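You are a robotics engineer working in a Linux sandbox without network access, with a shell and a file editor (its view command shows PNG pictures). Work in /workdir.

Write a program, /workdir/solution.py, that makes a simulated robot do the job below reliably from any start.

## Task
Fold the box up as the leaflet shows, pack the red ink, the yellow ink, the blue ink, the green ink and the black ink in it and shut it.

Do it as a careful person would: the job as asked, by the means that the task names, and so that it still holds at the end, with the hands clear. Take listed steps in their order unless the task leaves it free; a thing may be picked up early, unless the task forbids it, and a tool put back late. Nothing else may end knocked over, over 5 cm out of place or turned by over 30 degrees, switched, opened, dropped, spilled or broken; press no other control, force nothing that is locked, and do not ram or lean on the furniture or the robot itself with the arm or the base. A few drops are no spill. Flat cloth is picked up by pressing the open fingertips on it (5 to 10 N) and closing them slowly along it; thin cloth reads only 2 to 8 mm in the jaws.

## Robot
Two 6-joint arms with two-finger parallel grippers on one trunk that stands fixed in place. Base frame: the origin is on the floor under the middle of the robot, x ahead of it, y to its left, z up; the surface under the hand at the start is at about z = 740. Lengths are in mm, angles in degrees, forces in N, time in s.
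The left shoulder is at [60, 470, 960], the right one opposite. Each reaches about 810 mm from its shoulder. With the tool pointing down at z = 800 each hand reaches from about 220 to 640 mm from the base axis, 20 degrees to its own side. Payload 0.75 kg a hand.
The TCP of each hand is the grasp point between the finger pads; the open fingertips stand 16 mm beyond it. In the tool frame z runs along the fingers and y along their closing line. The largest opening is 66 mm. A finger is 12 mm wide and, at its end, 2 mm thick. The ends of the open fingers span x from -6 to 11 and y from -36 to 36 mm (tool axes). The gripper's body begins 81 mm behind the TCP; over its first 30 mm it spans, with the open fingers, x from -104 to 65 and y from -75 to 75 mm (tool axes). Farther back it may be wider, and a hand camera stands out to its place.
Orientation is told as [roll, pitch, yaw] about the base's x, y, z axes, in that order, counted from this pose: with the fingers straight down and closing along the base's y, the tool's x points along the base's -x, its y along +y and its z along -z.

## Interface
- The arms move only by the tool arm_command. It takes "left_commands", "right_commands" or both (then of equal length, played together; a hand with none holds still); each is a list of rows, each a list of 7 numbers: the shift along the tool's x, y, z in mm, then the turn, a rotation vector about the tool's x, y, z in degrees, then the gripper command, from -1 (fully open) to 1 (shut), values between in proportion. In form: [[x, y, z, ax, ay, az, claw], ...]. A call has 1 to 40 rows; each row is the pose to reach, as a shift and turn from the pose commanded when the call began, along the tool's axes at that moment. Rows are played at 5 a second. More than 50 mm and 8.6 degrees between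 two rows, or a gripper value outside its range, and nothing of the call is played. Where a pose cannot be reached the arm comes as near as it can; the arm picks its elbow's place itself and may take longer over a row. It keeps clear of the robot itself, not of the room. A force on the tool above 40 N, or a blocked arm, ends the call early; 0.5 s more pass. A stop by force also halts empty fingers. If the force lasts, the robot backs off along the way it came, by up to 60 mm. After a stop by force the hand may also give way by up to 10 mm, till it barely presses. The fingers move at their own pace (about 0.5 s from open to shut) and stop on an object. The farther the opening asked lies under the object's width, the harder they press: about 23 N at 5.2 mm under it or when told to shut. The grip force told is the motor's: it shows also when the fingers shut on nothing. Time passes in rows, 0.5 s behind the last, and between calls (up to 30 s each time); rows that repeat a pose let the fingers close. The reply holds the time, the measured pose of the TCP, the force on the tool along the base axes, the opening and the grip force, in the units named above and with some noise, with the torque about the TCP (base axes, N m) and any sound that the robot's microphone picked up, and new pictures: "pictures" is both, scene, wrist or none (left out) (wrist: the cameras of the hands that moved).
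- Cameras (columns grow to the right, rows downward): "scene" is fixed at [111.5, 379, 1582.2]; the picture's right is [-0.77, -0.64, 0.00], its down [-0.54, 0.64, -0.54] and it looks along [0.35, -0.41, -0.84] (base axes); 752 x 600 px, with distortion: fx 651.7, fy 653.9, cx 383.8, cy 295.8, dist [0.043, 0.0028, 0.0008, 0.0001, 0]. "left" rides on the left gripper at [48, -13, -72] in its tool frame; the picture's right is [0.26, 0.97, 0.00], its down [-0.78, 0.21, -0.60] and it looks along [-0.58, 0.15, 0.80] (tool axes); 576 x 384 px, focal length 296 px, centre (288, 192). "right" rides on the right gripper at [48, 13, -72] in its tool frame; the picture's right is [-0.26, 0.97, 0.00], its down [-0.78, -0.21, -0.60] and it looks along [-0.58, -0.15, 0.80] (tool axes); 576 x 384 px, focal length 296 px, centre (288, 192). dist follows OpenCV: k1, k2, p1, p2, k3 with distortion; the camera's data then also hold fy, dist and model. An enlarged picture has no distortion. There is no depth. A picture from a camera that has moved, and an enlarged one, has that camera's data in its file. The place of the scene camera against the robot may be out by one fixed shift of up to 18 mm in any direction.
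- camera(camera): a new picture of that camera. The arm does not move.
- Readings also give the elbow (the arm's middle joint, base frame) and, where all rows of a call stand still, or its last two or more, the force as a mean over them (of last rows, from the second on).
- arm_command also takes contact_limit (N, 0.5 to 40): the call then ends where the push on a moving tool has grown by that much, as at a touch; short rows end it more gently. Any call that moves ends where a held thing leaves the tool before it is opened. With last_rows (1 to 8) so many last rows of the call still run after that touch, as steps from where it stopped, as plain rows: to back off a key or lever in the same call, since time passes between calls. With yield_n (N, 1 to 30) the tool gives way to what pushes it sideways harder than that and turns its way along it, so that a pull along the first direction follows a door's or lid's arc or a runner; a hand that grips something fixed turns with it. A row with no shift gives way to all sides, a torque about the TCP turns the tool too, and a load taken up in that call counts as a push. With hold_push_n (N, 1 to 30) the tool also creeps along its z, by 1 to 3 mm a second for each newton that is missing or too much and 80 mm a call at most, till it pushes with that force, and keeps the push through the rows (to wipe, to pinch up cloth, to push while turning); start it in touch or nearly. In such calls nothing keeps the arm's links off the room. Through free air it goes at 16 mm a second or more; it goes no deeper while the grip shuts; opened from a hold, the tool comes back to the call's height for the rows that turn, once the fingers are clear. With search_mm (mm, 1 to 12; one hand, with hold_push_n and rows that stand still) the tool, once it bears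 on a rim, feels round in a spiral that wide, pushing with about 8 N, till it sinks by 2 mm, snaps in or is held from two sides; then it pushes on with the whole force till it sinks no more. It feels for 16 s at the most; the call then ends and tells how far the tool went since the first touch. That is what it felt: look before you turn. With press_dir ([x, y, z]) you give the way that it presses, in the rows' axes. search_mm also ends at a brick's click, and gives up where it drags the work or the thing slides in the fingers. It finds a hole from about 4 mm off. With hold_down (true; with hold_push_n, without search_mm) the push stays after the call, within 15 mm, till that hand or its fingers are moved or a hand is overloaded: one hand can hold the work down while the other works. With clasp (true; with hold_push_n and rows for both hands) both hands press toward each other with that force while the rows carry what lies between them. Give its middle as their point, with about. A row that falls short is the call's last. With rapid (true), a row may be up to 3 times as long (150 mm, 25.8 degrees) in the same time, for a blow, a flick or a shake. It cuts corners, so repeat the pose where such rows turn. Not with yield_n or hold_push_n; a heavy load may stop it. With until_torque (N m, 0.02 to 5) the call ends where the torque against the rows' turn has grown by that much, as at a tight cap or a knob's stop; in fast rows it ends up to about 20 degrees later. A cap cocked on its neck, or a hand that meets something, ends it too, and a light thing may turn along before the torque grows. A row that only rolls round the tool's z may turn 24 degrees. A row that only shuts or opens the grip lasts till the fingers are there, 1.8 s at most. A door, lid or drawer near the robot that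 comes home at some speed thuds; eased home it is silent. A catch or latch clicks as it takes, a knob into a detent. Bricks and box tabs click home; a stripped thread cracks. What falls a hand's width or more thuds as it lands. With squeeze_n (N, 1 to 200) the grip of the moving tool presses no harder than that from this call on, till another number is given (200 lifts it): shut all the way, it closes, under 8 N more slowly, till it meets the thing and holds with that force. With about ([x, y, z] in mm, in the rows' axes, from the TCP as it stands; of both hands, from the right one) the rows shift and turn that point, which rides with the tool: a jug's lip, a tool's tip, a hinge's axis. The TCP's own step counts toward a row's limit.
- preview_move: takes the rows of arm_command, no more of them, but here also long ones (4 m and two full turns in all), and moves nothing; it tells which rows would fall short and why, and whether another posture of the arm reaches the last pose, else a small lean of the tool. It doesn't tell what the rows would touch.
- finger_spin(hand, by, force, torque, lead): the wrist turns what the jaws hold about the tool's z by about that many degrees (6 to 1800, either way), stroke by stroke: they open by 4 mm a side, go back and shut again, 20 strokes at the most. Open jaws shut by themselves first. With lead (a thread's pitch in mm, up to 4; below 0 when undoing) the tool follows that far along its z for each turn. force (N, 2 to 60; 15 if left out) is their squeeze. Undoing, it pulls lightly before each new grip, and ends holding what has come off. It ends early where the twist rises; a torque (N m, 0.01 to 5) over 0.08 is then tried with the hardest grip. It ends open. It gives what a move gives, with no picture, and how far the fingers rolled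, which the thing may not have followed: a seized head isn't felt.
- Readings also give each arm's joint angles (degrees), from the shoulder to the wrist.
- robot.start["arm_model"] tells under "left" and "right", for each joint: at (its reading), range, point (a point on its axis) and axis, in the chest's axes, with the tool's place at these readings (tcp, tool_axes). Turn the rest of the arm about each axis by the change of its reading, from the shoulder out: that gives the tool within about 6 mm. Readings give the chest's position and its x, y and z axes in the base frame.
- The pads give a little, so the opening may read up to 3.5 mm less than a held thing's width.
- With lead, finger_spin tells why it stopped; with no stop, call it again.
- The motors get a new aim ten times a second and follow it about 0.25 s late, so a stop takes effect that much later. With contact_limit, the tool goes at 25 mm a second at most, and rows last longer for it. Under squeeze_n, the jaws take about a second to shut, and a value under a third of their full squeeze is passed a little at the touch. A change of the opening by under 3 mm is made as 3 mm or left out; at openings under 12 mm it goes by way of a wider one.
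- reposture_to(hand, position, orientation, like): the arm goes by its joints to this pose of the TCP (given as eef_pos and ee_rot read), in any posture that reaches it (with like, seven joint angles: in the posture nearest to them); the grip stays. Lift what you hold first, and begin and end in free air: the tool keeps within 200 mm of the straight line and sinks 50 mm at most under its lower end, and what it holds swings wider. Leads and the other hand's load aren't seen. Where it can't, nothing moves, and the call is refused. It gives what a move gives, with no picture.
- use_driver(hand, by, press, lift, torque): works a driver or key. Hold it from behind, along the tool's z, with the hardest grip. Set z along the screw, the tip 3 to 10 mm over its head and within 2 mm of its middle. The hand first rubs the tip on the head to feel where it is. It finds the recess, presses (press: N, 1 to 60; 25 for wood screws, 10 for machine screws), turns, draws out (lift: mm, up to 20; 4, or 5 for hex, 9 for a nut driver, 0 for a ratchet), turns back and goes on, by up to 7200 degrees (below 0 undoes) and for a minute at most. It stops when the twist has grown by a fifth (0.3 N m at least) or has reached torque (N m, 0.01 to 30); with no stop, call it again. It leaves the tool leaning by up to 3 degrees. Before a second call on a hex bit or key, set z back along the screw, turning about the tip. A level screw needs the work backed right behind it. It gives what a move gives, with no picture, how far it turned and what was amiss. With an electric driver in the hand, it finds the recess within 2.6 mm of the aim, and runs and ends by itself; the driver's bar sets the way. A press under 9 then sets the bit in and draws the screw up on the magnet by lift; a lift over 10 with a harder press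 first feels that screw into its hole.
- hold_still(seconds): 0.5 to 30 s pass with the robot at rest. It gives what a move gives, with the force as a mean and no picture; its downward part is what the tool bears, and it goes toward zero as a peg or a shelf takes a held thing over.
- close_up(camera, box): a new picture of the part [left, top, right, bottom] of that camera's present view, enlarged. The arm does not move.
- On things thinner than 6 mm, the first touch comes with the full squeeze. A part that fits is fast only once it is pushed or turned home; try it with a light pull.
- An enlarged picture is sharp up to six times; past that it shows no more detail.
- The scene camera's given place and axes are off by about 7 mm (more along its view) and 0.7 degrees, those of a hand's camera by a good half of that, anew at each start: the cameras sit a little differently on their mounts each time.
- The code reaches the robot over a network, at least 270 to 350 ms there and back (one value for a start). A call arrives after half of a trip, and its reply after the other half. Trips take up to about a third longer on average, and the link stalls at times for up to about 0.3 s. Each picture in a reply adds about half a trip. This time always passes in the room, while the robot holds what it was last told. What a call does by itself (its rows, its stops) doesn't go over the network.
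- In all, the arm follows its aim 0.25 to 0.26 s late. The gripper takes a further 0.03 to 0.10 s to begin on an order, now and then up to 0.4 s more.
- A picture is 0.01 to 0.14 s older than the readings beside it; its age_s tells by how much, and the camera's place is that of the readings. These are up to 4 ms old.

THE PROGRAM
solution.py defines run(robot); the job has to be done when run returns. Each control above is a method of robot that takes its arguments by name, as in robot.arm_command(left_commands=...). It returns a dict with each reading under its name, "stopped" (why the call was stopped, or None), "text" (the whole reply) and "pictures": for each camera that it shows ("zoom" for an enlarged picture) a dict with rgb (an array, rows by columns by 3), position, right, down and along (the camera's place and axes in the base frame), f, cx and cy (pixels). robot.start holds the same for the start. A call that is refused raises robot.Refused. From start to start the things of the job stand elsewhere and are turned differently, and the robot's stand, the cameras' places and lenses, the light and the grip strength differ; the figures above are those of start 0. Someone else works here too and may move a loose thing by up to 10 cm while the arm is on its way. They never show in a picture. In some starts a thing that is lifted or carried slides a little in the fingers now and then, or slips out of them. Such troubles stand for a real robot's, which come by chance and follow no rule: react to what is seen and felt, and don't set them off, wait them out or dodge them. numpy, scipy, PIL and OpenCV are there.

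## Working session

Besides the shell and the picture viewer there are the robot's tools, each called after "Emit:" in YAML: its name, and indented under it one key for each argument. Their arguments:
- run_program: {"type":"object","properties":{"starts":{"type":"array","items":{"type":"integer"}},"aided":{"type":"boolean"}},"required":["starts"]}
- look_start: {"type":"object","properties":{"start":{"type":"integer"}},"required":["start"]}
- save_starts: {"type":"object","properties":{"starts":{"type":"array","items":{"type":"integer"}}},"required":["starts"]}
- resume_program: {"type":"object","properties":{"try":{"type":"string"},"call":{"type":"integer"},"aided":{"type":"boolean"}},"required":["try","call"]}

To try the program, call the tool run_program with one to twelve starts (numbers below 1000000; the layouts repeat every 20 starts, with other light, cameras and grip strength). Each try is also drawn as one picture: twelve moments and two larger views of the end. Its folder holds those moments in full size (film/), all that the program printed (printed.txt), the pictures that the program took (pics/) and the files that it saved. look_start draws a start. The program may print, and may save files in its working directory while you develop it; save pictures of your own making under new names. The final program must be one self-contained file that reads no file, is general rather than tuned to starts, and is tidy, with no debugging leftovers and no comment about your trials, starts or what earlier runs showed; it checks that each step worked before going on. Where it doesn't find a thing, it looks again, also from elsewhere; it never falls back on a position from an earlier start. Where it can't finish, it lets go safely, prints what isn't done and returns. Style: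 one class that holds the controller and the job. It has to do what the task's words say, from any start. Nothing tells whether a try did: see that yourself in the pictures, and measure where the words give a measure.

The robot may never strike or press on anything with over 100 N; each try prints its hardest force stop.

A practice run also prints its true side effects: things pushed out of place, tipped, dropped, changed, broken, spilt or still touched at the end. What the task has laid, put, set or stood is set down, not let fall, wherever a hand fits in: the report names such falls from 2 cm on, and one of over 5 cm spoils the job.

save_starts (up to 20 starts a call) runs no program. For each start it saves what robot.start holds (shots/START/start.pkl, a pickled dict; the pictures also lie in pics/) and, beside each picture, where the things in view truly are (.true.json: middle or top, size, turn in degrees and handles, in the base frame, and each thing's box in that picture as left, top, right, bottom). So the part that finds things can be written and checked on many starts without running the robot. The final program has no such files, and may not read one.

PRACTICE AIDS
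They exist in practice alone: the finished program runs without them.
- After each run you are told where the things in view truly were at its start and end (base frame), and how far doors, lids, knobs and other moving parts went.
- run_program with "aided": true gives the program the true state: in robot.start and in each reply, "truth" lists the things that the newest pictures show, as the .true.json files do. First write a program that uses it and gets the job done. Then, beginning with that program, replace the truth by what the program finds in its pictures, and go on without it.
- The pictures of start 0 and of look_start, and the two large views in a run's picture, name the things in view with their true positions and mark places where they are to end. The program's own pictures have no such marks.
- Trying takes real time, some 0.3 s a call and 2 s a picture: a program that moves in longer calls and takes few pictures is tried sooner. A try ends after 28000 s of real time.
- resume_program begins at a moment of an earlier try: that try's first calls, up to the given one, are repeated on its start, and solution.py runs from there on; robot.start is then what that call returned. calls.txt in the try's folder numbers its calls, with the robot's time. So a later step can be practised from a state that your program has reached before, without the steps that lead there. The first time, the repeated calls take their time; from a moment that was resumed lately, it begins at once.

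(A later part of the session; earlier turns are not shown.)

Emit:
resume_program:
  try: "025_start11"
  call: 232
  aided: true

```text
start 11: the program ran to its end; ended at 539 s after 23 calls; force stops 0; side effects: inkbox is still touched; picture: runs/026_start11/film.png
truly, at the start (base frame, mm): box middle [357.0, -140.0, 741.0], turned -172.0 degrees; red ink middle [418.0, 112.0, 750.0], turned 122.0 degrees; box inside top [357.0, -141.0, 743.0], turned -172.0 degrees; yellow ink middle [327.0, 200.0, 750.0], turned 66.0 degrees; blue ink middle [513.0, 68.0, 750.0], turned 91.0 degrees; green ink middle [403.0, 196.0, 750.0], turned -58.0 degrees; box front wall middle [343.0, -45.0, 741.0], turned to -0.0 degrees (shut 90.0, open 0.0); box wall top middle [339.0, -18.0, 741.0], turned to -0.0 degrees (shut 90.0, open 0.0); box inner wall middle [335.0, 9.0, 741.0], turned to 0.0 degrees (shut 90.0, open 0.0); box right front ear middle [229.0, -59.0, 741.0], turned to -0.0 degrees (shut 90.0, open 0.0); box right side middle [242.0, -156.0, 741.0], turned to 0.0 degrees (shut 90.0, open 0.0); box left front ear middle [457.0, -27.0, 741.0], turned to -0.0 degrees (shut 90.0, open 0.0); box left side middle [471.0, -123.0, 741.0], turned to 0.0 degrees (shut 90.0, open 0.0); box back wall middle [370.0, -234.0, 741.0], turned to -0.0 degrees (shut 90.0, open 0.0); box right back ear middle [256.0, -250.0, 741.0], turned to 0.0 degrees (shut 90.0, open 0.0); box left back ear middle [484.0, -218.0, 741.0], turned to 0.0 degrees (shut 90.0, open 0.0)
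truly, at the end (base frame, mm): box middle [349.0, -175.0, 741.0], turned -179.0 degrees; red ink middle [418.0, 112.0, 750.0], turned 122.0 degrees; box inside top [349.0, -177.0, 743.0], turned -179.0 degrees; yellow ink middle [327.0, 200.0, 750.0], turned 66.0 degrees; blue ink middle [513.0, 68.0, 750.0], turned 91.0 degrees; green ink middle [403.0, 196.0, 750.0], turned -58.0 degrees; black ink middle [572.0, 154.0, 750.0], turned 37.0 degrees; box inner wall middle [348.0, -64.0, 798.0], turned to 8.7 degrees (shut 90.0, open 0.0); box wall top middle [348.0, -63.0, 771.0], turned to 51.0 degrees (shut 90.0, open 0.0); box back wall middle [350.0, -271.0, 741.0], turned to 0.1 degrees (shut 90.0, open 0.0); box front wall middle [348.0, -83.0, 755.0], turned to 33.3 degrees (shut 90.0, open 0.0); box left back ear middle [426.0, -245.0, 774.0], turned to 84.0 degrees (shut 90.0, open 0.0); box right back ear middle [274.0, -246.0, 774.0], turned to 86.6 degrees (shut 90.0, open 0.0); box left side middle [450.0, -174.0, 764.0], turned to 66.5 degrees (shut 90.0, open 0.0); box right side middle [248.0, -176.0, 764.0], turned to 67.0 degrees (shut 90.0, open 0.0); box left front ear middle [423.0, -104.0, 775.0], turned to 86.1 degrees (shut 90.0, open 0.0)
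truly, parts that move: box front wall turns from 90 (shut) to 0 (open) degrees: -0 at the start, -0.1 to 61.2 on the way, 33.3 at the end; box wall top turns from 90 (shut) to 0 (open) degrees: -0 at the start, -0.1 to 90.7 on the way, 51 at the end; box inner wall turns from 90 (shut) to 0 (open) degrees: 0 at the start, 0 to 20.5 on the way, 8.7 at the end; box right front ear turns from 90 (shut) to 0 (open) degrees: -0 at the start, -0 to 82.4 on the way, 82.4 at the end; box right side turns from 90 (shut) to 0 (open) degrees: 0 at the start, 0 to 67 on the way, 67 at the end; box left front ear turns from 90 (shut) to 0 (open) degrees: -0 at the start, -0 to 86.1 on the way, 86.1 at the end; box left side turns from 90 (shut) to 0 (open) degrees: 0 at the start, 0 to 66.5 on the way, 66.5 at the end; box back wall turns from 90 (shut) to 0 (open) degrees: -0 at the start, -0.2 to 0.1 on the way, 0.1 at the end
247 down [62  1  1] F [15  8 13] iw=9 lbe=84 lfe=86 llw=1? ls=66 rbe=87 rfe=82 rlw=1? rs=67 wt=52 d(0 0 -0) 
248 in [50  0  2] F [21  5  4] fw=1 iw=9 lbe=84 lfe=86 llw=1? ls=66 rbe=87 rfe=82 rlw=1? rs=67 wt=58 d(-0 -1 -0) 
249 pried [14  5 21] F [19  8  3] fw=61 iw=9 lbe=84 lfe=86 llw=1? ls=66 rbe=87 rfe=82 rlw=1? rs=67 wt=51 d(0 0 -0) 
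250 held [13  5 21] F [14  5  2] fw=61 iw=9 lbe=84 lfe=86 llw=1? ls=66 rbe=87 rfe=82 rlw=1? rs=67 wt=51 d(-0 -1 -0) 
251 away [80  0 69] F [-10  -6  -4] fw=33 iw=9 lbe=84 lfe=86 llw=1? ls=66 rbe=87 rfe=82 rlw=1? rs=67 wt=51 d(-0 -1 -0) 
CK F2 251 t 536.0
CK end 255 t 537.3
```

```bash
cd /workdir/dev; ls -la . parts; cat build.py; cat parts/00_head.py parts/05_blank.py
```

```text
.:
total 164
drwxr-xr-x 3 agent agent  4096 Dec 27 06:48 .
drwxr-xr-x 7 agent agent  4096 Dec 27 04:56 ..
-rw-r--r-- 1 agent agent  1514 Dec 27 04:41 an.py
-rw-r--r-- 1 agent agent  1515 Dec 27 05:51 build.py
-rw-r--r-- 1 agent agent 35649 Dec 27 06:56 core.py
-rw-r--r-- 1 agent agent   823 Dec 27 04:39 e1.py
-rw-r--r-- 1 agent agent  1099 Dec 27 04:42 e2.py
-rw-r--r-- 1 agent agent  4778 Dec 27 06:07 geom.py
-rw-r--r-- 1 agent agent  4174 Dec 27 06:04 harness.py
-rw-r--r-- 1 agent agent  4141 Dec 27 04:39 lib0.py
-rw-r--r-- 1 agent agent  1913 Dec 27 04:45 model.py
-rw-r--r-- 1 agent agent  1719 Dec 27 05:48 o1.py
-rw-r--r-- 1 agent agent  1297 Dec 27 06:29 o2.py
-rw-r--r-- 1 agent agent  2672 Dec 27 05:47 opt.py
drwxr-xr-x 2 agent agent  4096 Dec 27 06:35 parts
-rw-r--r-- 1 agent agent   758 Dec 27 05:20 sag.py
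-rw-r--r-- 1 agent agent   804 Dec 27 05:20 sag2.py
-rw-r--r-- 1 agent agent  1649 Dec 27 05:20 sag3.py
-rw-r--r-- 1 agent agent  1406 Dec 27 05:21 sag4.py
-rw-r--r-- 1 agent agent  1012 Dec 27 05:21 sag5.py
-rw-r--r-- 1 agent agent  1057 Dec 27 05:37 top.py
-rw-r--r-- 1 agent agent  2058 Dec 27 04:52 x1.py
-rw-r--r-- 1 agent agent  1669 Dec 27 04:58 x2.py
-rw-r--r-- 1 agent agent  2075 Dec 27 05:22 x3.py
-rw-r--r-- 1 agent agent  1001 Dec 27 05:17 x4.py
-rw-r--r-- 1 agent agent  1158 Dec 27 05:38 x5.py
-rw-r--r-- 1 agent agent   979 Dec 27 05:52 x6.py
-rw-r--r-- 1 agent agent   348 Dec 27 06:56 x7.py
-rw-r--r-- 1 agent agent  1160 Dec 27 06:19 x8.py
-rw-r--r-- 1 agent agent   337 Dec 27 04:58 xl.py

parts:
total 56
drwxr-xr-x 2 agent agent  4096 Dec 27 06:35 .
drwxr-xr-x 3 agent agent  4096 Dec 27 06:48 ..
-rw-r--r-- 1 agent agent  4186 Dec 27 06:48 00_head.py
-rw-r--r-- 1 agent agent  3430 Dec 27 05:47 05_blank.py
-rw-r--r-- 1 agent agent 10231 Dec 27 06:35 10_arm.py
-rw-r--r-- 1 agent agent  2292 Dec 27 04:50 20_cam.py
-rw-r--r-- 1 agent agent  6465 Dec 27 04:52 30_calib.py
-rw-r--r-- 1 agent agent  9045 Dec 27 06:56 60_fold.py
import sys,glob,pickle,os
os.chdir('/workdir/dev')
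core=''.join(open(f).read() for f in sorted(glob.glob('parts/*.py')))
open('core.py','w').write(core)
if len(sys.argv)>1 and sys.argv[1]=='final':
    open('../solution.py','w').write(core+open('tail.py').read())
elif len(sys.argv)>1:
    res=None
    if len(sys.argv)>2:
        d=sorted(glob.glob(f'/workdir/runs/{int(sys.argv[2]):03d}_*'))[0]
        if sys.argv[3].isdigit():
            sys.path.insert(0,'.'); import core as C
            n,D,T=pickle.load(open(f'{d}/ck_end.pkl','rb')); L=pickle.load(open(d+'/log.pkl','rb')); n=int(sys.argv[3]); T={}
            for e in L:
                if e['n']<=n:
                    for t in e.get('truth') or []: T[t['name']]=dict(t,n=e['n'])
                    if 'left_eef_pos' in e: D['reading']={k:v for k,v in e.items() if k not in('pictures','truth')}
                    if 'goal' in e: D.update({k:e[k] for k in('goal','lead','box','opening','command','force','angles') if k in e}); last=e
            if 'command' not in last:
                j=C.InkBoxPacker.__new__(C.InkBoxPacker); j.__dict__.update(D)
                D['command']={h:j.links(h,j.goal[h]+j.lead[h]-j.give(h,j.goal[h])[0])[2] for h in C.HANDS}
            res=pickle.dumps((n,D,T))
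        else: res=open(f'{d}/ck_{sys.argv[3]}.pkl','rb').read()
        print('resume',os.path.basename(d),'call',pickle.loads(res)[0])
    open('../solution.py','w').write(core+open('harness.py').read()+f'\nRESUME={res!r}\n'+open(sys.argv[1]).read())
"""Folds a roll-end mailer box from its flat blank, packs five ink pots in it and shuts it."""
from collections import namedtuple

import cv2
import numpy as np
from scipy.ndimage import gaussian_filter, map_coordinates
from scipy.optimize import least_squares
from scipy.spatial.transform import Rotation

HANDS = ("left", "right")
UP = np.array([0.0, 0.0, 1.0])

# Arm: link lengths (mm), joint limits and the lag that friction causes in each joint (degrees).
UPPER_ARM = np.array([59.55, 0.0, 300.0])
FOREARM = 300.0
WRIST_TO_TCP = 199.7
JOINT_LOW = np.array([-170.0, -100.0, 16.0, -171.0, -101.0, -171.0])
JOINT_HIGH = np.array([170.0, 68.0, 174.0, 171.0, 122.0, 171.0])
JOINT_SIGN = {"left": np.array([-1, 1, 1, -1, 1, -1]), "right": np.ones(6)}
JOINT_LAG = np.array([0.13, 0.44, 0.3, 0.14, 0.27, 0.13])
JOINT_STIFFNESS = np.array([200.0, 240.0, 300.0, 150.0, 200.0, 20.0])
FINGERTIP = 16.0
FULL_OPEN = 66.0
# Corners of the last 34 mm of an open finger, from the point between the fingertips.
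FINGER = np.array([(x, y, 0.0) for x in (-4.8, 4.8) for y in (33.0, 35.7)] + [(x, y, -34.0) for x in (-16.8, 13.2) for y in (36.2, 45.8)])
CARD = 3.0
SETTING_TIME = 7.0

# A pose of the fingertips, with the opening to have there and the force to push with.
Waypoint = namedtuple("Waypoint", "pose opening force", defaults=(None, (0.0, 0.0, 0.0)))


def unit(v):
    v = np.asarray(v, float)
    return v / np.linalg.norm(v)


def turn(axis, degrees):
    """Rotation matrix about an axis (0, 1, 2 or a vector)."""
    x, y, z = np.eye(3)[axis] if np.isscalar(axis) else unit(axis)
    cross = np.array([[0, -z, y], [z, 0, -x], [-y, x, 0]])
    a = np.radians(degrees)
    return np.eye(3) + np.sin(a) * cross + (1 - np.cos(a)) * cross @ cross


def pose(rotation=None, position=(0, 0, 0)):
    m = np.eye(4)
    if rotation is not None:
        m[:3, :3] = rotation
    m[:3, 3] = position
    return m


def shift(x=0.0, y=0.0, z=0.0):
    return pose(None, (x, y, z))


def small_pose(v):
    """Pose from a shift (mm) and a rotation vector (degrees)."""
    return pose(Rotation.from_rotvec(v[3:6], degrees=True).as_matrix(), v[:3])


def hinge(point, axis, degrees):
    r = turn(axis, degrees)
    return pose(r, np.asarray(point) - r @ point)


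def inverse(m):
    return pose(m[:3, :3].T, -m[:3, :3].T @ m[:3, 3])


def apply(m, points):
    return np.asarray(points, float) @ m[:3, :3].T + m[:3, 3]


def rotation_vector(r):
    return Rotation.from_matrix(r[:3, :3]).as_rotvec(degrees=True)


def blend(a, b, s):
    r = Rotation.from_rotvec(s * rotation_vector(inverse(a) @ b), degrees=True).as_matrix()
    return pose(a[:3, :3] @ r, a[:3, 3] + s * (b[:3, 3] - a[:3, 3]))


def aim(position, along, closing):
    """Hand pose from the fingertips' place, the way they point and their closing line."""
    z = unit(along)
    y = unit(np.asarray(closing, float) - z * (z @ closing))
    return pose(np.column_stack([np.cross(y, z), y, z]), position)


def heading(azimuth, dip):
    """Unit vector at an azimuth, pointing down by dip degrees."""
    a, d = np.radians([azimuth, dip])
    return np.array([np.cos(a) * np.cos(d), np.sin(a) * np.cos(d), -np.sin(d)])


def facing(azimuth, dip, roll=0.0):
    """Hand attitude with the fingers along a heading; without roll they close along a level line."""
    return aim([0, 0, 0], heading(azimuth, dip), heading(azimuth + 90, 0)) @ pose(turn(2, roll))


def scooping(way, lean, tilt, finger, twist=0.0, opening=FULL_OPEN):
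    """Hand pose with one open fingertip at the origin, its inner face turned against `way` and up by `lean`."""
    inward = -turn(2, twist) @ [*way, 0.0]
    face = turn(np.cross(inward, UP), lean) @ inward
    along = turn(face, tilt) @ turn(np.cross(inward, UP), lean) @ -UP
    return aim([0, 0, 0], along, face * finger) @ shift(y=finger * opening / 2)


def yaw_of(m):
    return np.degrees(np.arctan2(m[1, 0], m[0, 0]))


def wrap(degrees):
    return (degrees + 180.0) % 360.0 - 180.0


class GiveUp(Exception):
    """A step cannot be finished."""


class OutOfReach(GiveUp):
    """A planned pose lies outside the arm's range."""


class Stopped(GiveUp):
    """The robot ended a move early."""


# The blank, lying flat. Origin: under the middle of its floor; y runs from the front to the lid.
HALF_OUTLINE = np.array([
    (0, -173.2), (33, -173.2), (34.8, -176.2), (66.3, -176.2), (68, -173.2), (86, -173.2), (89, -126.4), (89, -120.8),
    (93, -120.8), (93, -75.5), (92, -71.5), (92, -69), (95, -69), (95, -128.7), (127.8, -128.7), (138, -109), (138, -69),
    (139.8, -69), (139.8, 69), (138, 69), (138, 104.5), (128, 124.3), (95, 124.3), (95, 69), (91.5, 69), (91.5, 120.9),
    (87.6, 120.9), (87.6, 127), (95, 128.5), (105.5, 136), (117, 150.5), (127.3, 171), (127.3, 232), (87.6, 247),
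    (87.6, 254.5), (82.5, 254.5), (70.7, 293.9)])
OUTLINE = np.vstack([HALF_OUTLINE, (HALF_OUTLINE * [-1, 1])[:0:-1]])
SLOTS = [np.array([(a, -63.6), (b, -63.6), (b, -68.2), (a, -68.2)]) for a, b in ((32, 69), (-69, -32))]


def edge_points(polygons, spacing, shortest=8.0):
    """Points along the polygons' sides, on the card's upper face, and the outward normals there."""
    points, normals = [], []
    for polygon in polygons:
        for a, b in zip(polygon, np.roll(polygon, -1, 0)):
            length = np.linalg.norm(b - a)
            if length >= shortest:
                way = (b - a) / length
                for s in np.linspace(2.5, length - 2.5, max(2, int(length / spacing))):
                    points.append([*(a + way * s), CARD])
                    normals.append([way[1], -way[0], 0.0])
    return np.array(points), np.array(normals)


def mirrored(half):
    return np.vstack([half, (np.array(half) * [-1, 1])[::-1]])


def side_panels(name, s):
    flip = lambda points: (np.array(points, float) * [s, 1])[::s]
    return {
        f"{name} side": ("floor", (91.5 * s, 0), (s, 0), flip([(91.5, -69), (139.8, -69), (139.8, 69), (91.5, 69)])),
        f"{name} front ear": (f"{name} side", (116 * s, -68), (0, -1), flip([(95, -68), (95, -128.7), (127.8, -128.7), (138, -109), (138, -68)])),
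        f"{name} back ear": (f"{name} side", (116 * s, 68), (0, 1), flip([(95, 68), (138, 68), (138, 104.5), (128, 124.3), (95, 124.3)])),
        f"{name} wing": ("lid", (86.7 * s, 200), (s, 0), flip([(86.7, 127), (95, 128.5), (105.5, 136), (117, 150.5), (127.3, 171), (127.3, 232), (86.7, 247)])),
    }


# Each panel: its parent, a point on its crease, the way it extends from there, and its outline.
PANELS = {
    "floor": (None, (0, 0), (1, 0), mirrored([(91.5, -71.5), (91.5, 71.5)])),
    "front wall": ("floor", (0, -71.5), (0, -1), mirrored([(93, -119.6), (93, -71.5)])),
    "wall top": ("front wall", (0, -119.6), (0, -1), mirrored([(89, -126.4), (89, -119.6)])),
    "inner wall": ("wall top", (0, -126.4), (0, -1), mirrored([(33, -173.2), (34.8, -176.2), (66.3, -176.2), (68, -173.2), (86, -173.2), (89, -126.4)])),
    "back wall": ("floor", (0, 71.5), (0, 1), mirrored([(91.5, 71.5), (91.5, 119.5)])),
    "lid": ("back wall", (0, 119.5), (0, 1), mirrored([(86.7, 119.5), (86.7, 253)])),
    "flap": ("lid", (0, 253), (0, 1), mirrored([(82.9, 253), (70.7, 293.9)])),
    **side_panels("near", 1), **side_panels("far", -1)}


def panel_poses(angles):
    """Where each panel lies in the box's frame, for the creases' angles (0 where none is given)."""
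    poses = {"floor": np.eye(4)}
    for name, (parent, point, way, _) in PANELS.items():
        if parent:
            poses[name] = poses[parent] @ hinge([*point, CARD / 2], np.cross([*way, 0], UP), angles.get(name, 0.0))
    return poses
```

```bash
cd /workdir/dev; cat parts/10_arm.py parts/20_cam.py parts/30_calib.py
```

```text
class InkBoxPacker:
    """The controller of both arms and the job."""

    def __init__(self, robot):
        self.robot = robot
        self.reading = robot.start
        chest = np.array(robot.start["chest position"])
        self.shoulder = {h: chest + robot.start["arm_model"][h]["point"][1] for h in HANDS}
        self.offset = {h: np.zeros(6) for h in HANDS}
        self.tool = {h: shift(2.3, 0, FINGERTIP) for h in HANDS}
        self.mount = {h: inverse(self.read_tcp(h)) @ self.camera_pose(robot.start["pictures"][h]) for h in HANDS}
        self.command = {h: self.read_tcp(h) for h in HANDS}
        self.goal = {h: self.read_joints(h) for h in HANDS}
        self.lead = {h: np.zeros(6) for h in HANDS}
        self.force = {h: np.zeros(3) for h in HANDS}
        self.opening = {h: FULL_OPEN for h in HANDS}
        self.scene = {k: v for k, v in robot.start["pictures"]["scene"].items() if k != "rgb"}
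        self.scene_pose = self.camera_pose(self.scene)
        self.box = None

    # ---------------------------------------------------------------- kinematics

    def read_tcp(self, hand):
        r = Rotation.from_euler("xyz", self.reading[hand + "_ee_rot"], degrees=True).as_matrix()
        return pose(r @ np.diag([-1.0, 1.0, -1.0]), self.reading[hand + "_eef_pos"])

    def read_joints(self, hand):
        coarse = np.array(self.reading[hand + "_joint angles"])[[0, 1, 3, 4, 5, 6]] * JOINT_SIGN[hand]
        fine = self.solve_joints(hand, self.read_tcp(hand), coarse)
        return fine if fine is not None and np.abs(fine - coarse).max() < 0.5 else coarse

    def links(self, hand, q):
        """Elbow, wrist and the pose of the TCP for the joint angles q."""
        r = turn(2, q[0]) @ turn(1, q[1])
        elbow = self.shoulder[hand] + r @ UPPER_ARM
        r = r @ turn(1, q[2])
        wrist = elbow + FOREARM * r[:, 2]
        r = r @ turn(2, q[3]) @ turn(1, q[4]) @ turn(2, q[5])
        return elbow, wrist, pose(r, wrist + WRIST_TO_TCP * r[:, 2])

    def solve_joints(self, hand, tcp, near):
        """The joint angles nearest to `near` that give this TCP pose, or None."""
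        w = tcp[:3, 3] - WRIST_TO_TCP * tcp[:3, 2] - self.shoulder[hand]
        span, upper = np.linalg.norm(w), np.linalg.norm(UPPER_ARM)
        if not 60.0 < span < upper + FOREARM:
            return None
        waist = np.degrees(np.arctan2(w[1], w[0]))
        lean = np.arctan2(np.hypot(w[0], w[1]), w[2])
        first = lean - np.arccos((upper**2 + span**2 - FOREARM**2) / (2 * upper * span))
        second = np.degrees(lean + np.arccos((FOREARM**2 + span**2 - upper**2) / (2 * FOREARM * span)))
        first = np.degrees(first - np.arctan2(UPPER_ARM[0], UPPER_ARM[2]))
        r = (turn(2, waist) @ turn(1, second)).T @ tcp[:3, :3]
        wrist = np.degrees([np.arctan2(r[1, 2], r[0, 2]), np.arccos(np.clip(r[2, 2], -1, 1)),
                            np.arctan2(r[2, 1], -r[2, 0])])
        options = [near[3:] + wrap(o - near[3:]) for o in (wrist, wrist * [1, -1, 1] + [180, 0, 180])]
        return np.r_[waist, first, second - first, min(options, key=lambda o: np.abs(o - near[3:]).sum())]

    def hand_at(self, hand, q):
        """True pose of the point between the fingertips for the joint readings q."""
        return self.links(hand, q + self.offset[hand])[2] @ self.tool[hand]

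    def joints_for(self, hand, target, near):
        q = self.solve_joints(hand, target @ inverse(self.tool[hand]), near + self.offset[hand])
        if q is not None:
            q = q - self.offset[hand]
            if np.all(q > JOINT_LOW) and np.all(q < JOINT_HIGH):
                return q
        raise OutOfReach(f"the {hand} hand cannot reach {np.round(target[:3, 3])}")

    def where(self, hand):
        return self.hand_at(hand, self.read_joints(hand))

    def target(self, hand):
        return self.hand_at(hand, self.goal[hand])

    def give(self, hand, q):
        """How far the joints sag under the arm's weight, and how far friction makes them lag (degrees)."""
        elbow, wrist, tcp = self.links(hand, q)
        outward = heading(q[0], 0.0)
        load = outward @ (elbow - self.shoulder[hand] + 0.62 * (wrist - elbow) + 0.1 * (tcp[:3, 3] - wrist)) / 1000.0
        return np.array([0, 0.19 + 3.14 * load, 0.34, 0, 0.07, 0]), JOINT_LAG + [0, 1.87 * max(load, 0.0), 0, 0, 0, 0]

    def strain(self, hand, q, force):
        """How far the joints' aims must lie beyond q for the fingertips to push with this force."""
        elbow, wrist, _ = self.links(hand, q)
        r, axes = np.eye(3), []
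        for axis, angle in zip((2, 1, 1, 2, 1, 2), q):
            axes.append(r[:, axis])
            r = r @ turn(axis, angle)
        levers = (self.hand_at(hand, q)[:3, 3] - np.array([self.shoulder[hand]] * 2 + [elbow] + [wrist] * 3)) / 1000.0
        return np.degrees((np.cross(axes, levers) @ force) / JOINT_STIFFNESS)

    # ---------------------------------------------------------------- motion

    def plan(self, hand, waypoints, step):
        """Rows of (joint angles, opening, force) along straight lines through the waypoints."""
        q, opening, force = self.goal[hand], self.opening[hand], self.force[hand]
        here, rows = self.hand_at(hand, q), []
        for point in waypoints:
            point = point if isinstance(point, Waypoint) else Waypoint(point)
            wider = 0.0 if point.opening is None else point.opening - opening
            harder = np.asarray(point.force, float) - force
            way = inverse(here) @ point.pose
            count = int(np.ceil(max(np.linalg.norm(way[:3, 3]) / step, np.linalg.norm(rotation_vector(way)) / min(5.5, 0.5 * step),
                                    np.linalg.norm(harder) / 6.0, 0.5)))
            for s in np.arange(1, count + 1) / count:
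                q = self.joints_for(hand, blend(here, point.pose, s), q)
                rows.append((q, opening + s * wider, force + s * harder))
            here, (_, opening, force) = point.pose, rows[-1]
        return rows

    def plan_swing(self, hand, target, opening=None):
        """Rows straight through joint space to the target, for long moves in free air."""
        start, end, count = self.goal[hand], self.posture(hand, target), 1
        while True:
            qs = [start + (end - start) * i / count for i in range(count + 1)]
            tcps = [self.links(hand, q)[2] for q in qs]
            ways = [inverse(a) @ b for a, b in zip(tcps, tcps[1:])]
            excess = max(max(np.linalg.norm(w[:3, 3]) / 28.0, np.linalg.norm(rotation_vector(w)) / 6.0) for w in ways)
            excess = max(excess, np.abs(end - start).max() / count / 10.0)
            if excess <= 1.0:
                return [(q, self.opening[hand] if opening is None else opening, np.zeros(3)) for q in qs[1:]]
            count = max(count + 1, int(count * excess))

    def posture(self, hand, target):
        """Joint angles for a pose, with the wrist bent downward."""
        q = self.solve_joints(hand, target @ inverse(self.tool[hand]), np.array([0, 0, 0, 0, 90.0, 0]))
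        if q is None:
            raise OutOfReach(f"the {hand} hand cannot reach {np.round(target[:3, 3])}")
        if q[4] < 0:
            q[3:] = wrap(q[3:] * [1, -1, 1] + [180, 0, 180])
        return self.joints_for(hand, target, q)

    def play(self, plans, **options):
        """Plays planned rows, with each joint aimed ahead by its sag, lag and strain."""
        count = max(len(rows) for rows in plans.values())
        plans = {h: rows + rows[-1:] * (count - len(rows)) for h, rows in plans.items()}
        for first in range(0, count, 40):
            commands = {}
            for hand, rows in plans.items():
                origin, commands[hand + "_commands"] = inverse(self.command[hand]), []
                for q, opening, force in rows[first:first + 40]:
                    sag, lag = self.give(hand, q)
                    aimed = q + self.strain(hand, q, force)
                    change = aimed - self.goal[hand] - self.strain(hand, self.goal[hand], self.force[hand])
                    self.lead[hand] = np.clip(self.lead[hand] + 3.0 * change, -lag, lag)
                    self.goal[hand], self.opening[hand], self.force[hand] = q, opening, force
                    wanted = self.links(hand, aimed + self.lead[hand] - sag)[2]
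                    way = inverse(self.command[hand]) @ wanted
                    length = max(1.0, np.linalg.norm(way[:3, 3]) / 46.0, np.linalg.norm(rotation_vector(way)) / 8.0)
                    self.command[hand] = blend(self.command[hand], wanted, 1.0 / length)
                    row = origin @ self.command[hand]
                    claw = float(np.clip(1.0 - 2.0 * opening / FULL_OPEN, -1.0, 1.0))
                    commands[hand + "_commands"].append([*map(float, row[:3, 3]), *map(float, rotation_vector(row)), claw])
            self.reading = self.robot.arm_command(**commands, **options)
            if self.reading["stopped"] or "short by" in self.reading["text"]:
                raise Stopped(self.reading["stopped"] or "a row fell short")

    def move(self, hand, *waypoints, step=24.0, **options):
        return self.play({hand: self.plan(hand, waypoints, step)}, **options)

    def swing(self, hand, target, opening=None):
        return self.play({hand: self.plan_swing(hand, target, opening)})

    def grip(self, hand, opening, rows=3, **options):
        return self.play({hand: [(self.goal[hand], opening, self.force[hand])] * rows}, **options)

    def wait(self, seconds):
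        self.reading = self.robot.hold_still(seconds=seconds)

    def anchor(self, hand):
        """Sends the arm to its goal as an absolute pose, so that the pose which rows count from is known."""
        q = self.goal[hand] - self.give(hand, self.goal[hand])[0]
        self.command[hand], self.lead[hand] = self.links(hand, q)[2], np.zeros(6)
        angles = Rotation.from_matrix(self.command[hand][:3, :3] @ np.diag([-1.0, 1.0, -1.0])).as_euler("xyz", degrees=True)
        self.reading = self.robot.reposture_to(hand=hand, position=self.command[hand][:3, 3].tolist(), orientation=angles.tolist(),
                                               like=np.insert(q * JOINT_SIGN[hand], 2, 0.0).tolist())

    # ---------------------------------------------------------------- cameras

    @staticmethod
    def camera_pose(picture):
        u, _, v = np.linalg.svd(np.column_stack([picture["right"], picture["down"], picture["along"]]))
        return pose(u @ v, picture["position"])

    @staticmethod
    def project(view, points, camera=None):
        """Pixels and depths of points in a view."""
        p = apply(inverse(view["pose"] if camera is None else camera), points)
        depth = np.maximum(p[..., 2], 1.0)
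        x, y = p[..., 0] / depth, p[..., 1] / depth
        if "dist" in view:
            k1, k2, p1, p2, k3 = view["dist"]
            r = np.minimum(x * x + y * y, 1.0)
            scale = 1 + r * (k1 + r * (k2 + r * k3))
            x, y = x * scale + 2 * p1 * x * y + p2 * (r + 2 * x * x), y * scale + p1 * (r + 2 * y * y) + 2 * p2 * x * y
        return np.stack([view["cx"] + view["f"] * x, view["cy"] + view.get("fy", view["f"]) * y], -1), p[..., 2]

    @staticmethod
    def sample(image, pixels, order=1):
        return map_coordinates(image, [pixels[..., 1] - 0.5, pixels[..., 0] - 0.5], order=order, mode="nearest")

    def hand_view(self, hand):
        """A picture from a hand at rest, with the camera's calibrated pose."""
        self.reading = self.robot.hold_still(seconds=0.5)
        reply = self.robot.camera(camera=hand)
        if hand + "_eef_pos" in reply:
            self.reading = reply
        q = self.read_joints(hand)
        return dict(reply["pictures"][hand], hand=hand, joints=q, opening=self.reading[hand + "_opening"],
                    pose=self.links(hand, q + self.offset[hand])[2] @ self.mount[hand])

    def scene_view(self, points=None):
        """The scene camera's picture, enlarged to the given points if there are any."""
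        if points is None:
            return dict(self.robot.camera(camera="scene")["pictures"]["scene"], pose=self.scene_pose)
        pixels, _ = self.project(self.scene, points, self.scene_pose)
        low = np.clip(pixels.min(0), 0, [700, 550]).astype(int)
        high = np.clip(pixels.max(0), low + 50, [752, 600]).astype(int)
        reply = self.robot.close_up(camera="scene", box=[*map(int, low), *map(int, high)])
        return dict(reply["pictures"]["zoom"], pose=self.scene_pose)

    # ---------------------------------------------------------------- calibration on the flat blank

    @staticmethod
    def prepare(view):
        """Adds the channels that edge searches use to a view."""
        smooth = gaussian_filter(view["rgb"].astype(np.float32), (0.7, 0.7, 0))
        view["red"] = smooth[..., 0]
        view["warmth"] = 300.0 * np.log((smooth[..., 0] + 10) / (smooth[..., 1] + 10))
        dark = cv2.morphologyEx((view["rgb"].max(2) < 62).astype(np.uint8), cv2.MORPH_OPEN, np.ones((9, 9)))
        view["dark"] = cv2.dilate(dark, np.ones((7, 7)))
        return view

    def in_picture(self, view, pixels, depth):
        rows, columns = view["rgb"].shape[:2]
        return (depth > 20) & np.all((pixels > 3) & (pixels < [columns - 3, rows - 3]), -1)

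    def match_outline(self, view, camera, box, reach):
        """Finds the blank's edges within `reach` pixels of where they are expected."""
        points, normals = edge_points([OUTLINE] + SLOTS, 5.0)
        pixels, depth = self.project(view, apply(box, points), camera)
        along = self.project(view, apply(box, points + np.cross(UP, normals)), camera)[0] - pixels
        out = along[:, ::-1] * [-1, 1] / np.maximum(np.linalg.norm(along, axis=1, keepdims=True), 1e-6)
        steps = np.arange(-reach, reach + 0.1, 0.25)
        probes = pixels[:, None] + out[:, None] * steps[:, None]
        image = view["red"] if reach < 6 else view["warmth"]
        drop = self.sample(image, probes - 0.7 * out[:, None]) - self.sample(image, probes + 0.7 * out[:, None])
        drop[self.sample(view["dark"], probes, 0) > 0] = 0
        best = drop.argmax(1)
        seen = self.in_picture(view, pixels, depth) & (self.sample(view["dark"], pixels, 0) == 0)
        found = seen & (drop.max(1) > 8) & (best > 0) & (best < len(steps) - 1)
        return points[found], (pixels + out * steps[best][:, None])[found], out[found], seen.sum()

    def edge_errors(self, view, camera, box, match):
        points, pixels, out, _ = match
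        return ((self.project(view, apply(box, points), camera)[0] - pixels) * out).sum(1)

    def fit_camera(self, view, box, search=0.0):
        """The camera pose at which the flat blank looks as in the view, and the share of its edges that agree."""
        camera = view["pose"]
        if search:
            points, normals = edge_points([OUTLINE], 8.0, 20.0)
            inner, outer = apply(box, points - 7 * normals), apply(box, points + 7 * normals)
            warmth = gaussian_filter(view["warmth"], 3.0)

            def contrast(trial):
                (a, depth), (b, _) = self.project(view, inner, trial), self.project(view, outer, trial)
                ok = self.in_picture(view, a, depth) & self.in_picture(view, b, depth)
                ok &= (self.sample(view["dark"], a, 0) == 0) & (self.sample(view["dark"], b, 0) == 0)
                return np.clip(self.sample(warmth, a[ok]) - self.sample(warmth, b[ok]), -80, 80).sum()

            grid = np.arange(-search, search + 0.1, 2.0)
            camera = max((camera @ small_pose([0, 0, 0, a, b, c]) for a in grid for b in grid for c in grid[::2]), key=contrast)
        for reach in (16, 12, 8, 8, 5, 3, 2):
            match = self.match_outline(view, camera, box, reach)
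            fit = least_squares(lambda x: np.r_[self.edge_errors(view, camera @ small_pose(x), box, match), x / [10, 10, 10, 3, 3, 3]],
                                np.zeros(6), loss="cauchy", f_scale=max(0.5, reach / 5))
            camera = camera @ small_pose(fit.x)
        good = np.abs(fit.fun[:-6]) < 1.0
        return camera, tuple(part[good] for part in match[:3]) + (match[3],), good.sum() / max(match[3], 60)

    def fit_fingers(self, hand, views):
        """The camera's pose in the fingertips' frame, from the open fingers' silhouette."""
        image = np.max([v["rgb"] for v in views], axis=(0, 3)).astype(np.float32)
        image = cv2.resize(image, None, fx=4, fy=4, interpolation=cv2.INTER_CUBIC)
        low, high = cv2.erode(image, np.ones((25, 25))), cv2.dilate(image, np.ones((25, 25)))
        finger = ((image < np.where(high - low > 50, (low + high) / 2, 85)) & (low < 70)).astype(np.uint8)
        distance = (cv2.distanceTransform(1 - finger, cv2.DIST_L2, 0) - cv2.distanceTransform(finger, cv2.DIST_L2, 0)) / 4
        points = []
        for side in (-1, 1):
            for back in np.linspace(1, 20, 10):
                points += [(4.78 + 0.246 * back, side * (35.68 + 0.296 * back), -back),
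                           (-4.78 - 0.353 * back, side * (33 + 0.095 * back), -back)]
            points += [(x, side * 33, 0) for x in np.linspace(-3.8, 3.8, 10)]
        camera, x = inverse(self.tool[hand]) @ self.mount[hand], np.zeros(3)
        for scale in (10, 3, 0.5):
            x = least_squares(lambda v: self.sample(distance, 4 * self.project(views[0], points, shift(*v) @ camera)[0]),
                              x, loss="soft_l1", f_scale=scale).x
        return shift(*x) @ camera

    def solve_calibration(self):
        """Joint offsets, camera mounts and the blank's poses that explain all calibration views."""
        count = 1 + max(v["lay"] for v in self.calibration_views)
        lays = self.lays[:count]

        def unpack(x):
            arms = {h: (x[12 * i:12 * i + 6], self.nominal_mount[h] @ small_pose(x[12 * i + 6:12 * i + 12])) for i, h in enumerate(HANDS)}
            return arms, [lay @ small_pose([p[0], p[1], x[24] + 740.0 - lay[2, 3], 0, 0, p[2]]) for lay, p in zip(lays, x[25:].reshape(-1, 3))]

        def errors(x):
            arms, boxes = unpack(x)
            parts = []
            for view in self.calibration_views:
                offset, mount = arms[view["hand"]]
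                camera = self.links(view["hand"], view["joints"] + offset)[2] @ mount
                parts.append(0.15 * self.edge_errors(view, camera, boxes[view["lay"]], view["match"]))
            return np.concatenate(parts + [x / spread])

        spread = np.r_[np.tile([1, 1.5, 1.5, 3, 3, 4, 1, 1, 1, 0.5, 0.5, 0.5], 2), 1.0, np.tile([25, 25, 4], count)]
        fit = least_squares(errors, np.zeros(len(spread)), method="lm")
        arms, self.lays[:count] = unpack(fit.x)
        for hand, (offset, mount) in arms.items():
            self.offset[hand], self.mount[hand] = offset, mount
            self.tool[hand] = mount @ inverse(self.camera_on_tips[hand])
        return np.sqrt(np.mean(fit.fun[:-len(spread)] ** 2)) / 0.15, fit.x
```

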